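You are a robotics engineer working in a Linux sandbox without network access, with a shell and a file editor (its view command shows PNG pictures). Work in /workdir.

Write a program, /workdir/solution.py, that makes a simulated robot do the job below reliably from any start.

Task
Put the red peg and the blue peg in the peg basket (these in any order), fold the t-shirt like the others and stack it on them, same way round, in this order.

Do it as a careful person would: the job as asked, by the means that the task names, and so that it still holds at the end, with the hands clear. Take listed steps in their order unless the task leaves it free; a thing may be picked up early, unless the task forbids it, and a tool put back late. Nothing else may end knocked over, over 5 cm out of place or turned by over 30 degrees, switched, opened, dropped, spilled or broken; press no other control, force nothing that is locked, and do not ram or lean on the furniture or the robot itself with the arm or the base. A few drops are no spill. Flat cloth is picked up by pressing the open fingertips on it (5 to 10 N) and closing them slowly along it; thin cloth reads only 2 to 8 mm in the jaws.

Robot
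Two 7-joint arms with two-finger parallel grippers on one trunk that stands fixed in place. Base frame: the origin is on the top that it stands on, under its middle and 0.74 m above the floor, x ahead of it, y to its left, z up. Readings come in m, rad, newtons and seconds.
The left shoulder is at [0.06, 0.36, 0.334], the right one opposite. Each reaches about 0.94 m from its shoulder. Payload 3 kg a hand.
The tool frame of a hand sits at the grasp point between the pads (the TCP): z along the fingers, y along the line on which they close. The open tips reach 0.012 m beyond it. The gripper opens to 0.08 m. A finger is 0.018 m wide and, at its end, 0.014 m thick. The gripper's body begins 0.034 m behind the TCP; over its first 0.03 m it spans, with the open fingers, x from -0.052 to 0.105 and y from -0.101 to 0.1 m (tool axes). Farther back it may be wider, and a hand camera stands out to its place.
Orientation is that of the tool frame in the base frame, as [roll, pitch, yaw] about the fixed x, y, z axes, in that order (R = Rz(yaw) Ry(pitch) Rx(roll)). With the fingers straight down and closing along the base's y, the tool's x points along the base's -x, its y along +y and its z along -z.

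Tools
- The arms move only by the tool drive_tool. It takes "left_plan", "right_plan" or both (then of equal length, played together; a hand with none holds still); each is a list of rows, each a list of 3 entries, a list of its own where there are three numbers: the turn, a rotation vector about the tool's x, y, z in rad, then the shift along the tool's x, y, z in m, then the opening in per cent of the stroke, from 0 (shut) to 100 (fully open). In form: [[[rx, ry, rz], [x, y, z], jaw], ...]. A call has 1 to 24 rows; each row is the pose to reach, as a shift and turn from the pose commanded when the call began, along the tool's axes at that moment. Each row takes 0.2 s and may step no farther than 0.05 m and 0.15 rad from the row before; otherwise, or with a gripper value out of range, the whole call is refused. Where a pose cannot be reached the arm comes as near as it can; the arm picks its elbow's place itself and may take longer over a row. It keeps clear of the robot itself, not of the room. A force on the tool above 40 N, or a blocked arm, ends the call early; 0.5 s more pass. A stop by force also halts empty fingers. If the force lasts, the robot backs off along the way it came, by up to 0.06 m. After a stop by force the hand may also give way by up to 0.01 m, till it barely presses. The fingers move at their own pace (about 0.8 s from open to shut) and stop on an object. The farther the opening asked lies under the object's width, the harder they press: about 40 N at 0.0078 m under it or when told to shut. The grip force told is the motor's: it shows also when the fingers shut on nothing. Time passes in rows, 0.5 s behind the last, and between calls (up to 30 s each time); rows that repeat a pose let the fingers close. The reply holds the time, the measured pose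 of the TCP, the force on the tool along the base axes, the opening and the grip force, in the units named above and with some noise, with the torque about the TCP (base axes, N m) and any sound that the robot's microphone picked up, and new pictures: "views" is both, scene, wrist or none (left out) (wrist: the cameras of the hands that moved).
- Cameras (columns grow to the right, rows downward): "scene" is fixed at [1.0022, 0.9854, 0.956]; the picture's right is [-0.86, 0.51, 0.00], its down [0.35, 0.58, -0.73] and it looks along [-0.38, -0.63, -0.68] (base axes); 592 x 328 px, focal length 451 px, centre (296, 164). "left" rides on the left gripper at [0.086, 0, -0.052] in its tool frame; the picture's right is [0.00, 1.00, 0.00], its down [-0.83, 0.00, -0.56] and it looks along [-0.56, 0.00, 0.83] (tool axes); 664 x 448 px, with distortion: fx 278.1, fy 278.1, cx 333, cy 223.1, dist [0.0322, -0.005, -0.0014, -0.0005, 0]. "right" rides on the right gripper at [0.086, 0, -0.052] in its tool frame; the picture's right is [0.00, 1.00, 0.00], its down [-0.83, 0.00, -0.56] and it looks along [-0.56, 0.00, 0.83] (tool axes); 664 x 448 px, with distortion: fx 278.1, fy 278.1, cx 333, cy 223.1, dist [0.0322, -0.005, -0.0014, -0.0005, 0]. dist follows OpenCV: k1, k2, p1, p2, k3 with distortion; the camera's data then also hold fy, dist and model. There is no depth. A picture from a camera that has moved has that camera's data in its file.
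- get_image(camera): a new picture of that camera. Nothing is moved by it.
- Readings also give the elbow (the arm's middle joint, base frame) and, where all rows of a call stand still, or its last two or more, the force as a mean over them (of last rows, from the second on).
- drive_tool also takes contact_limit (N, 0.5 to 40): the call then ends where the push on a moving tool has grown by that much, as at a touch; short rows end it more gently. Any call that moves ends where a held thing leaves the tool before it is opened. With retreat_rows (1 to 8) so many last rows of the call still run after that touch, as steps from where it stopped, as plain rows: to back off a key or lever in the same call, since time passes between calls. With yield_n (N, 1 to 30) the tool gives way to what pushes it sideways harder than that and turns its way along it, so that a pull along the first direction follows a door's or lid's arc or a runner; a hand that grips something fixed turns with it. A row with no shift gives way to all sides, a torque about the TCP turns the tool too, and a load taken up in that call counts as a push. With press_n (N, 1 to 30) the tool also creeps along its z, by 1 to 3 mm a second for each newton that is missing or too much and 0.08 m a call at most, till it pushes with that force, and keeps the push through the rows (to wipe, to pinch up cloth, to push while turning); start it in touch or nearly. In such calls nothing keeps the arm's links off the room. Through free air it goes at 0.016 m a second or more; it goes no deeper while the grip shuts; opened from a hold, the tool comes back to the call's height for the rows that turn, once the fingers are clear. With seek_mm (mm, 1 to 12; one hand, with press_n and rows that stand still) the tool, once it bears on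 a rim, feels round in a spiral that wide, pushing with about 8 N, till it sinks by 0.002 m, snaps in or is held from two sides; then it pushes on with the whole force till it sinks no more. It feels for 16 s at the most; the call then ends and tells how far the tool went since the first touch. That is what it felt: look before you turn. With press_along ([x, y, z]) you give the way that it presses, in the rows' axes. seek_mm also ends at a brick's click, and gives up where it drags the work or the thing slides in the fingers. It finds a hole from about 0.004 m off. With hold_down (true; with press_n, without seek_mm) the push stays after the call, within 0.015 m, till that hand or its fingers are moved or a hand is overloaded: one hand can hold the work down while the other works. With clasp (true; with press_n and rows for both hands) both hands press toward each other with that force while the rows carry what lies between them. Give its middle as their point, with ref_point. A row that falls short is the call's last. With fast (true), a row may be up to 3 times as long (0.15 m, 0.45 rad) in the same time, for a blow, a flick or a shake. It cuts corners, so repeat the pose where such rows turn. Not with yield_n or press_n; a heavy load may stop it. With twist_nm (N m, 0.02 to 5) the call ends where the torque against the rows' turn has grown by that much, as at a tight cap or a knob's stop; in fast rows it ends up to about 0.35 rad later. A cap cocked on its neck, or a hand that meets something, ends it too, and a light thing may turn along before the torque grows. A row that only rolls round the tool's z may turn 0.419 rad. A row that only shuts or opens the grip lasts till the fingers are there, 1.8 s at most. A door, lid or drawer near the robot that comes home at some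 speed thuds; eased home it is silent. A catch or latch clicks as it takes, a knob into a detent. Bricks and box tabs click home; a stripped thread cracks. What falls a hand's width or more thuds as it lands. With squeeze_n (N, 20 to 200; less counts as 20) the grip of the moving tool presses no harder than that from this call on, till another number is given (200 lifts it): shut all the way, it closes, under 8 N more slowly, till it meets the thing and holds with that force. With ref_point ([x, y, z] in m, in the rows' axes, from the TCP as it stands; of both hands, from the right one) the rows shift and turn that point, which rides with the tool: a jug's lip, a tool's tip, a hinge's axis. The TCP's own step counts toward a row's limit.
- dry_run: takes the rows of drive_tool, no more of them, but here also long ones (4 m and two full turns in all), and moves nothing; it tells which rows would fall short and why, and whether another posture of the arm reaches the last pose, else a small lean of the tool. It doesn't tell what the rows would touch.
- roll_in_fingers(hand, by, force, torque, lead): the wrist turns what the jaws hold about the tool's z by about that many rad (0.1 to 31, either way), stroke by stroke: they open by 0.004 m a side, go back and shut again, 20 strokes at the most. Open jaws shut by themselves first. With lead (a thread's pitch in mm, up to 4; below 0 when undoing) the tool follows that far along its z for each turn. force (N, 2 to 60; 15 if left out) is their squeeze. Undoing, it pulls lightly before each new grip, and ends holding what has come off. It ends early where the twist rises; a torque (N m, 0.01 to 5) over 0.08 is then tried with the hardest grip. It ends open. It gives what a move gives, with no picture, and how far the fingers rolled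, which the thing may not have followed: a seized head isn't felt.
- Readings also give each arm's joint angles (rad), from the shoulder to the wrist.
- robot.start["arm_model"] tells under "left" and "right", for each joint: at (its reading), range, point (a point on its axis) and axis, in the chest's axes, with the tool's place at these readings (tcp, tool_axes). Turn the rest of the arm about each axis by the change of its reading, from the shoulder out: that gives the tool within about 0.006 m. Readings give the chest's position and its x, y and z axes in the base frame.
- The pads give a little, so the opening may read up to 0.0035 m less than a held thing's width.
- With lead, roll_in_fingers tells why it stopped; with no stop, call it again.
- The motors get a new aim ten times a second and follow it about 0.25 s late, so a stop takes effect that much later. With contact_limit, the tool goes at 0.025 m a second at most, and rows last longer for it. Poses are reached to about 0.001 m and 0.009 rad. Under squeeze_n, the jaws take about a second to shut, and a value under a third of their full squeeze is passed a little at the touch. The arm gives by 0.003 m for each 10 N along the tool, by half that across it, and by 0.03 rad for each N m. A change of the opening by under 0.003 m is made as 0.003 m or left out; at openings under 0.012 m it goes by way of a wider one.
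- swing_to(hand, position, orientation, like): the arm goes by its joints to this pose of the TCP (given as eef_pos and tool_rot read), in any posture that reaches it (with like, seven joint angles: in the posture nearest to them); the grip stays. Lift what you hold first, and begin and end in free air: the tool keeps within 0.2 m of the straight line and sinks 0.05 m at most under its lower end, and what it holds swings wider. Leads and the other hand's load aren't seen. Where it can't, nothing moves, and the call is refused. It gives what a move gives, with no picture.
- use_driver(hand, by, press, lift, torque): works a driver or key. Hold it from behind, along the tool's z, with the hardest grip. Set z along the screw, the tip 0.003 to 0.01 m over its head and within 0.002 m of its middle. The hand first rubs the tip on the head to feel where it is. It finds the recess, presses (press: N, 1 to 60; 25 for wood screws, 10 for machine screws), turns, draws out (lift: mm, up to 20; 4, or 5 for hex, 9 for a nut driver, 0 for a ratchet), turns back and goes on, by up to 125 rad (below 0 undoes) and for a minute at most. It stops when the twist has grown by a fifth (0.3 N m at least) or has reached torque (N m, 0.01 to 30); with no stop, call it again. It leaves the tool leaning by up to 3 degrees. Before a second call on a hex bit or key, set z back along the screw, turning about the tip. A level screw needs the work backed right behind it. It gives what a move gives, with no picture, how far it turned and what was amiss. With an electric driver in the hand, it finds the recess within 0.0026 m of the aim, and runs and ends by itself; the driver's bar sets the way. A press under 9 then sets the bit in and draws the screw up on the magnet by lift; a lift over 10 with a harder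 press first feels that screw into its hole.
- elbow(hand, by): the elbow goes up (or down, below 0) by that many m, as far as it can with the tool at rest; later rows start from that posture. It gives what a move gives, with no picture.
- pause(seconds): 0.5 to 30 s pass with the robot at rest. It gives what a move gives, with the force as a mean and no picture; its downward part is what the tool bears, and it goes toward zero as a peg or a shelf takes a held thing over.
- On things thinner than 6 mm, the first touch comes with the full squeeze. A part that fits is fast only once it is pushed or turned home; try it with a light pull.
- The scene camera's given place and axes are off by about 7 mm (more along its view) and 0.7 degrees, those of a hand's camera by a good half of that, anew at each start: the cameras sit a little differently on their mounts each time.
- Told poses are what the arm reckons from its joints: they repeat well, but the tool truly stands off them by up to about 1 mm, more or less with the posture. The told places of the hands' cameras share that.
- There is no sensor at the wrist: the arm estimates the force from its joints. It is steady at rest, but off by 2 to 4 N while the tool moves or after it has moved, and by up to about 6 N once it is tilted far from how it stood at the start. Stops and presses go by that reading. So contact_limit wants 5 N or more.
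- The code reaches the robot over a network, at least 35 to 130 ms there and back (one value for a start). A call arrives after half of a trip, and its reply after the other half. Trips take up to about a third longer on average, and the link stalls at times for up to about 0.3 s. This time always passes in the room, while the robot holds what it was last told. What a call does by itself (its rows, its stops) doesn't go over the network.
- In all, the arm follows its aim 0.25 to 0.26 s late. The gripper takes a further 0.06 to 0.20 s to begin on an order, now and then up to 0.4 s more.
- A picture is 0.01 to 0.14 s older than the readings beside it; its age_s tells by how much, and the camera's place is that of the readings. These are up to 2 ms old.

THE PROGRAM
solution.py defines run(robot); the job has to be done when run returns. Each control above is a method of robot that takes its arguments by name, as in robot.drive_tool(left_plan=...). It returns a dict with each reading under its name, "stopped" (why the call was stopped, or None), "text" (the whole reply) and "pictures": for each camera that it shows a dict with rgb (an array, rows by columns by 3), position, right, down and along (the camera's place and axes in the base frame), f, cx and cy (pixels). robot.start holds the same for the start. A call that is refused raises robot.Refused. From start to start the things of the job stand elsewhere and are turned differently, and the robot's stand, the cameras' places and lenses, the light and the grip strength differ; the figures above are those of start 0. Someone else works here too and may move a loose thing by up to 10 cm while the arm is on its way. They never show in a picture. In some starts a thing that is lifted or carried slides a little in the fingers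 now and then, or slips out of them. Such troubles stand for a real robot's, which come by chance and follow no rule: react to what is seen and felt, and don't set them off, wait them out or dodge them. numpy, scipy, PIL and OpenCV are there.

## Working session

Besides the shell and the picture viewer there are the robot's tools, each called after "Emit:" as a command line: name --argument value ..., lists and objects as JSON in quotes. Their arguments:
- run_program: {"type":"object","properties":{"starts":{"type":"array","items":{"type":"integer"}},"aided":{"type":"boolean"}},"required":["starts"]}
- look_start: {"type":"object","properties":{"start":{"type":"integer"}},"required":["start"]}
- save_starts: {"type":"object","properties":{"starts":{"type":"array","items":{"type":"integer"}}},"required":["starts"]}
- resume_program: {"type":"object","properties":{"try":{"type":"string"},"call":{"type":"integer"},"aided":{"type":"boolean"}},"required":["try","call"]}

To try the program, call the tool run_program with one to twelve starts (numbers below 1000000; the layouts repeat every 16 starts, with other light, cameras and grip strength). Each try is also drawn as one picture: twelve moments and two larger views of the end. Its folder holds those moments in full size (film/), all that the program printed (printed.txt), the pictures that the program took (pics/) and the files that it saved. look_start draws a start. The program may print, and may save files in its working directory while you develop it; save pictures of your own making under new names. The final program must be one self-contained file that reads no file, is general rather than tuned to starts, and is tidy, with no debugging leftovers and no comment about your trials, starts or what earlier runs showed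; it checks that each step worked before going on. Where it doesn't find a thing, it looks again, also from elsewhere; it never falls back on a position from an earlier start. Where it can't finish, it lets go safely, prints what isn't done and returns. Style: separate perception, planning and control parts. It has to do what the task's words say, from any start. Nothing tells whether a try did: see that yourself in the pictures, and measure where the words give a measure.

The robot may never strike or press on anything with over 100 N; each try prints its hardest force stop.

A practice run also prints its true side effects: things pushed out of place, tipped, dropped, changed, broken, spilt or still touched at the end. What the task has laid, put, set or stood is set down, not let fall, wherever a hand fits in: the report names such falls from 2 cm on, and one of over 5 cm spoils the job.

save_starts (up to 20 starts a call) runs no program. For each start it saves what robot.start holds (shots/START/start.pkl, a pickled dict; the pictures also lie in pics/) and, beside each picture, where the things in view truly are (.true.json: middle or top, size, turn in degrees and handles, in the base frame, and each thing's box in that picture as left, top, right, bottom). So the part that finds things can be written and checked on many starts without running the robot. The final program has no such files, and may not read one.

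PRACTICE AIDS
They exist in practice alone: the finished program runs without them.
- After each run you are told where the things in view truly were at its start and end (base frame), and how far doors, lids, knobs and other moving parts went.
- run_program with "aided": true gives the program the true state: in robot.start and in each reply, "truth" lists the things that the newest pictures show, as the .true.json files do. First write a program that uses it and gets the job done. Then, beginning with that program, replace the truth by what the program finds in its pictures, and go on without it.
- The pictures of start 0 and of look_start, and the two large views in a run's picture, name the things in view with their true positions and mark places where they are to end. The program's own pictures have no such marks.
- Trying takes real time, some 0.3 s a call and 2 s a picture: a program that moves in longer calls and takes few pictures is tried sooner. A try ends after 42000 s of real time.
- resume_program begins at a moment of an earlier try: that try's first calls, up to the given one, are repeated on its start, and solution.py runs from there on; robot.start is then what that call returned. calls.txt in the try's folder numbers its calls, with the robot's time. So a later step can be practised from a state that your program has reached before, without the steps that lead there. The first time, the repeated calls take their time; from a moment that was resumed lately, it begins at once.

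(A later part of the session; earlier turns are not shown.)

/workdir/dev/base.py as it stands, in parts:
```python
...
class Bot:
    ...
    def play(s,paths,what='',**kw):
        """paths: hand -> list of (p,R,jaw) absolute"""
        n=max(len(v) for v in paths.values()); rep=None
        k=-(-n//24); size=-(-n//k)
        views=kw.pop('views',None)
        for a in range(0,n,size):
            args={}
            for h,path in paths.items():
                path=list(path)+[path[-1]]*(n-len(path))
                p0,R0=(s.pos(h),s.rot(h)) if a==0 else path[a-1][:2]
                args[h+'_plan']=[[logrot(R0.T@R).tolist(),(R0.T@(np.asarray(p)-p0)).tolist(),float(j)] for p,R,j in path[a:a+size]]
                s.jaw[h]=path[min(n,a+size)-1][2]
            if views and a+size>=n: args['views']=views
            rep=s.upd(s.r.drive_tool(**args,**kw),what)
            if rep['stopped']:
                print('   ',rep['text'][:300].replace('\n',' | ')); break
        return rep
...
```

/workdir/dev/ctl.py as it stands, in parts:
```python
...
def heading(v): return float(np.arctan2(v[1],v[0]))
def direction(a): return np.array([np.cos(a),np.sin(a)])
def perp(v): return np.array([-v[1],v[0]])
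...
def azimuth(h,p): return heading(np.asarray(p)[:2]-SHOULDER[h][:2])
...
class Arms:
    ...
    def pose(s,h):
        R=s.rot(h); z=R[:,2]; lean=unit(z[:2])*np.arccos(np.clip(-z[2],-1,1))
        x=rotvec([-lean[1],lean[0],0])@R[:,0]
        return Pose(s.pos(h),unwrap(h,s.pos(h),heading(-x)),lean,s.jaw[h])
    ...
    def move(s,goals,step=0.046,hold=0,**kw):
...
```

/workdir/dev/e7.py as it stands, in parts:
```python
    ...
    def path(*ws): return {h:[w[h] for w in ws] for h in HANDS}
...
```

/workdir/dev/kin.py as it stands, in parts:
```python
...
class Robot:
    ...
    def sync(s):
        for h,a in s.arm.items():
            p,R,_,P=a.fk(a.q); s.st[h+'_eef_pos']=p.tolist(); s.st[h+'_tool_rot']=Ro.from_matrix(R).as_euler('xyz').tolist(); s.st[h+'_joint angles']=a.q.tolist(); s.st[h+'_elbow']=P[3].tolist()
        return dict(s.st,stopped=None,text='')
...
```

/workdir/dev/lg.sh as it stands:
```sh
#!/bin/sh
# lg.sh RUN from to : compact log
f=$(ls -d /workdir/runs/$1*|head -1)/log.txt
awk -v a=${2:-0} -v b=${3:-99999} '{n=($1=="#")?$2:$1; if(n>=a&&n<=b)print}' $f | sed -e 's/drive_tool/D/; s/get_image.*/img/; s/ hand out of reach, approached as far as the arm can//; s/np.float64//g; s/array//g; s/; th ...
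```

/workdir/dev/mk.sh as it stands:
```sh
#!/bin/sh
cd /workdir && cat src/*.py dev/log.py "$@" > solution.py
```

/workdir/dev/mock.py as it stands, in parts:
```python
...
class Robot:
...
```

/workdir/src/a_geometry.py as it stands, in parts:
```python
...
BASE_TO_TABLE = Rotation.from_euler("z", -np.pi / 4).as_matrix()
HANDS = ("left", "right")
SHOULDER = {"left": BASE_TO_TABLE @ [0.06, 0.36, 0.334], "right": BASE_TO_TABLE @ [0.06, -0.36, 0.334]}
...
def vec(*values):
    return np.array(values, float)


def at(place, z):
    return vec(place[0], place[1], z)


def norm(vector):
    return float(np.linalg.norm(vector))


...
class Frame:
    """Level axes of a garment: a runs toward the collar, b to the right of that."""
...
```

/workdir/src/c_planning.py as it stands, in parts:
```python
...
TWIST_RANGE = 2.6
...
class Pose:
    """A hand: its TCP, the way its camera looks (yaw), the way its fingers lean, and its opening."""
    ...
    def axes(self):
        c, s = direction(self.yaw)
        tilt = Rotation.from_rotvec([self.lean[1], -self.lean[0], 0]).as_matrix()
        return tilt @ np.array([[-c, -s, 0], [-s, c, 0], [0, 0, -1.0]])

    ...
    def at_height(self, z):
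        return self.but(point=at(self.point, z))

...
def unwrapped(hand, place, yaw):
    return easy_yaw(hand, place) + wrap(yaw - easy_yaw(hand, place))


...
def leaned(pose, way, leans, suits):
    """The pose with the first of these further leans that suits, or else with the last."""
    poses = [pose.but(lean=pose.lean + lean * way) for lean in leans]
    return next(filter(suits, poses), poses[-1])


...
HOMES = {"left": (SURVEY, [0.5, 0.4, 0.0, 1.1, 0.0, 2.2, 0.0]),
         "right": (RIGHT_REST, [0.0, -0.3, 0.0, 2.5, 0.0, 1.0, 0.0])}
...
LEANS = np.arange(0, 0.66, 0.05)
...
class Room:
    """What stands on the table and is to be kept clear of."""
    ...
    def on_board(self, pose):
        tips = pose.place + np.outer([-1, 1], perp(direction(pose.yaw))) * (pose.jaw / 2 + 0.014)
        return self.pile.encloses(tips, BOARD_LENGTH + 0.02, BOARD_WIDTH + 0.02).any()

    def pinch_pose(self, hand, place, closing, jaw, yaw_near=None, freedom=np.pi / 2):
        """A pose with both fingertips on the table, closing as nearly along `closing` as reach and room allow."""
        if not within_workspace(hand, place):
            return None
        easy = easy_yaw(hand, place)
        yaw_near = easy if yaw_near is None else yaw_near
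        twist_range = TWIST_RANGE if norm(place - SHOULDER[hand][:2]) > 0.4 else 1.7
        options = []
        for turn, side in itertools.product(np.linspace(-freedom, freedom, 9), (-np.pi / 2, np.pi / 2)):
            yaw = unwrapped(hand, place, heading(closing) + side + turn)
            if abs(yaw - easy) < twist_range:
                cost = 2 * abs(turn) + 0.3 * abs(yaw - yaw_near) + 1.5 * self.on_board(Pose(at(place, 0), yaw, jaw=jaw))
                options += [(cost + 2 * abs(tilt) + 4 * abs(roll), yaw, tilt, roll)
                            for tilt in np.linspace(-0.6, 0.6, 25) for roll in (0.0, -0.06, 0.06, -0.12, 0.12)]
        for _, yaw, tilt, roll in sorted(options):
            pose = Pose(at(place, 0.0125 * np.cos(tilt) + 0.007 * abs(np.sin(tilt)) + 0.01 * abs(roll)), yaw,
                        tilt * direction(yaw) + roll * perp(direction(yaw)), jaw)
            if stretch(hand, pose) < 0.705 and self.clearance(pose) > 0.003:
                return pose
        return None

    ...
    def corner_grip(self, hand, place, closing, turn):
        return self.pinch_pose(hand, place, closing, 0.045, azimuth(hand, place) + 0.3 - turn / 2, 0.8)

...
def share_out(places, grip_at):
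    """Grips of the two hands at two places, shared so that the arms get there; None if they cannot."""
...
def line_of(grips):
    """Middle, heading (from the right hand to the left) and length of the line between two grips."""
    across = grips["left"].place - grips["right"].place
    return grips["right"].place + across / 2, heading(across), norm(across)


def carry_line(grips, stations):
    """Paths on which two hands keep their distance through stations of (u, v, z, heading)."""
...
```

View /workdir/view/a.png

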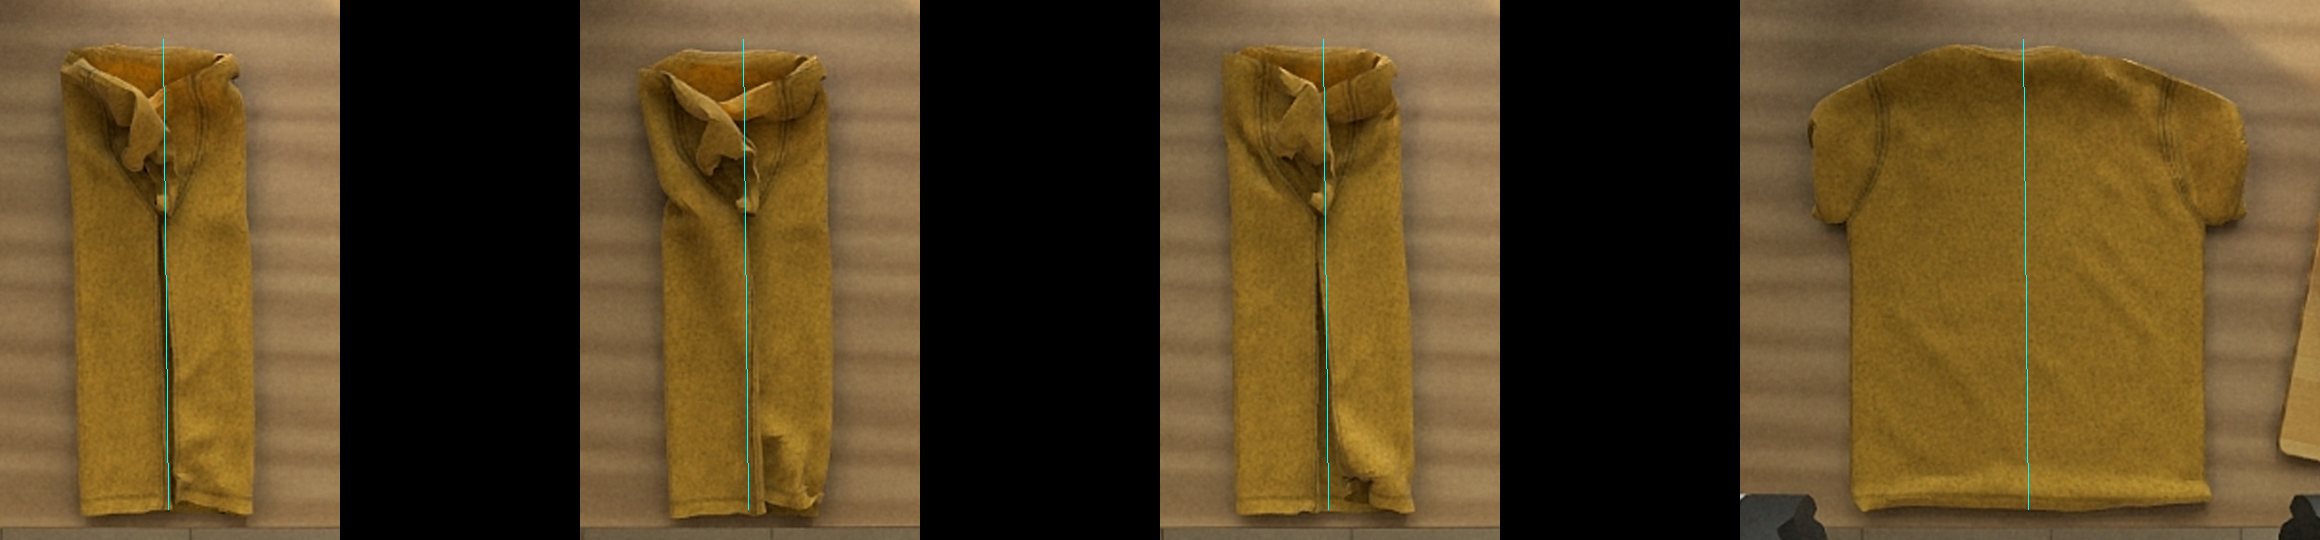

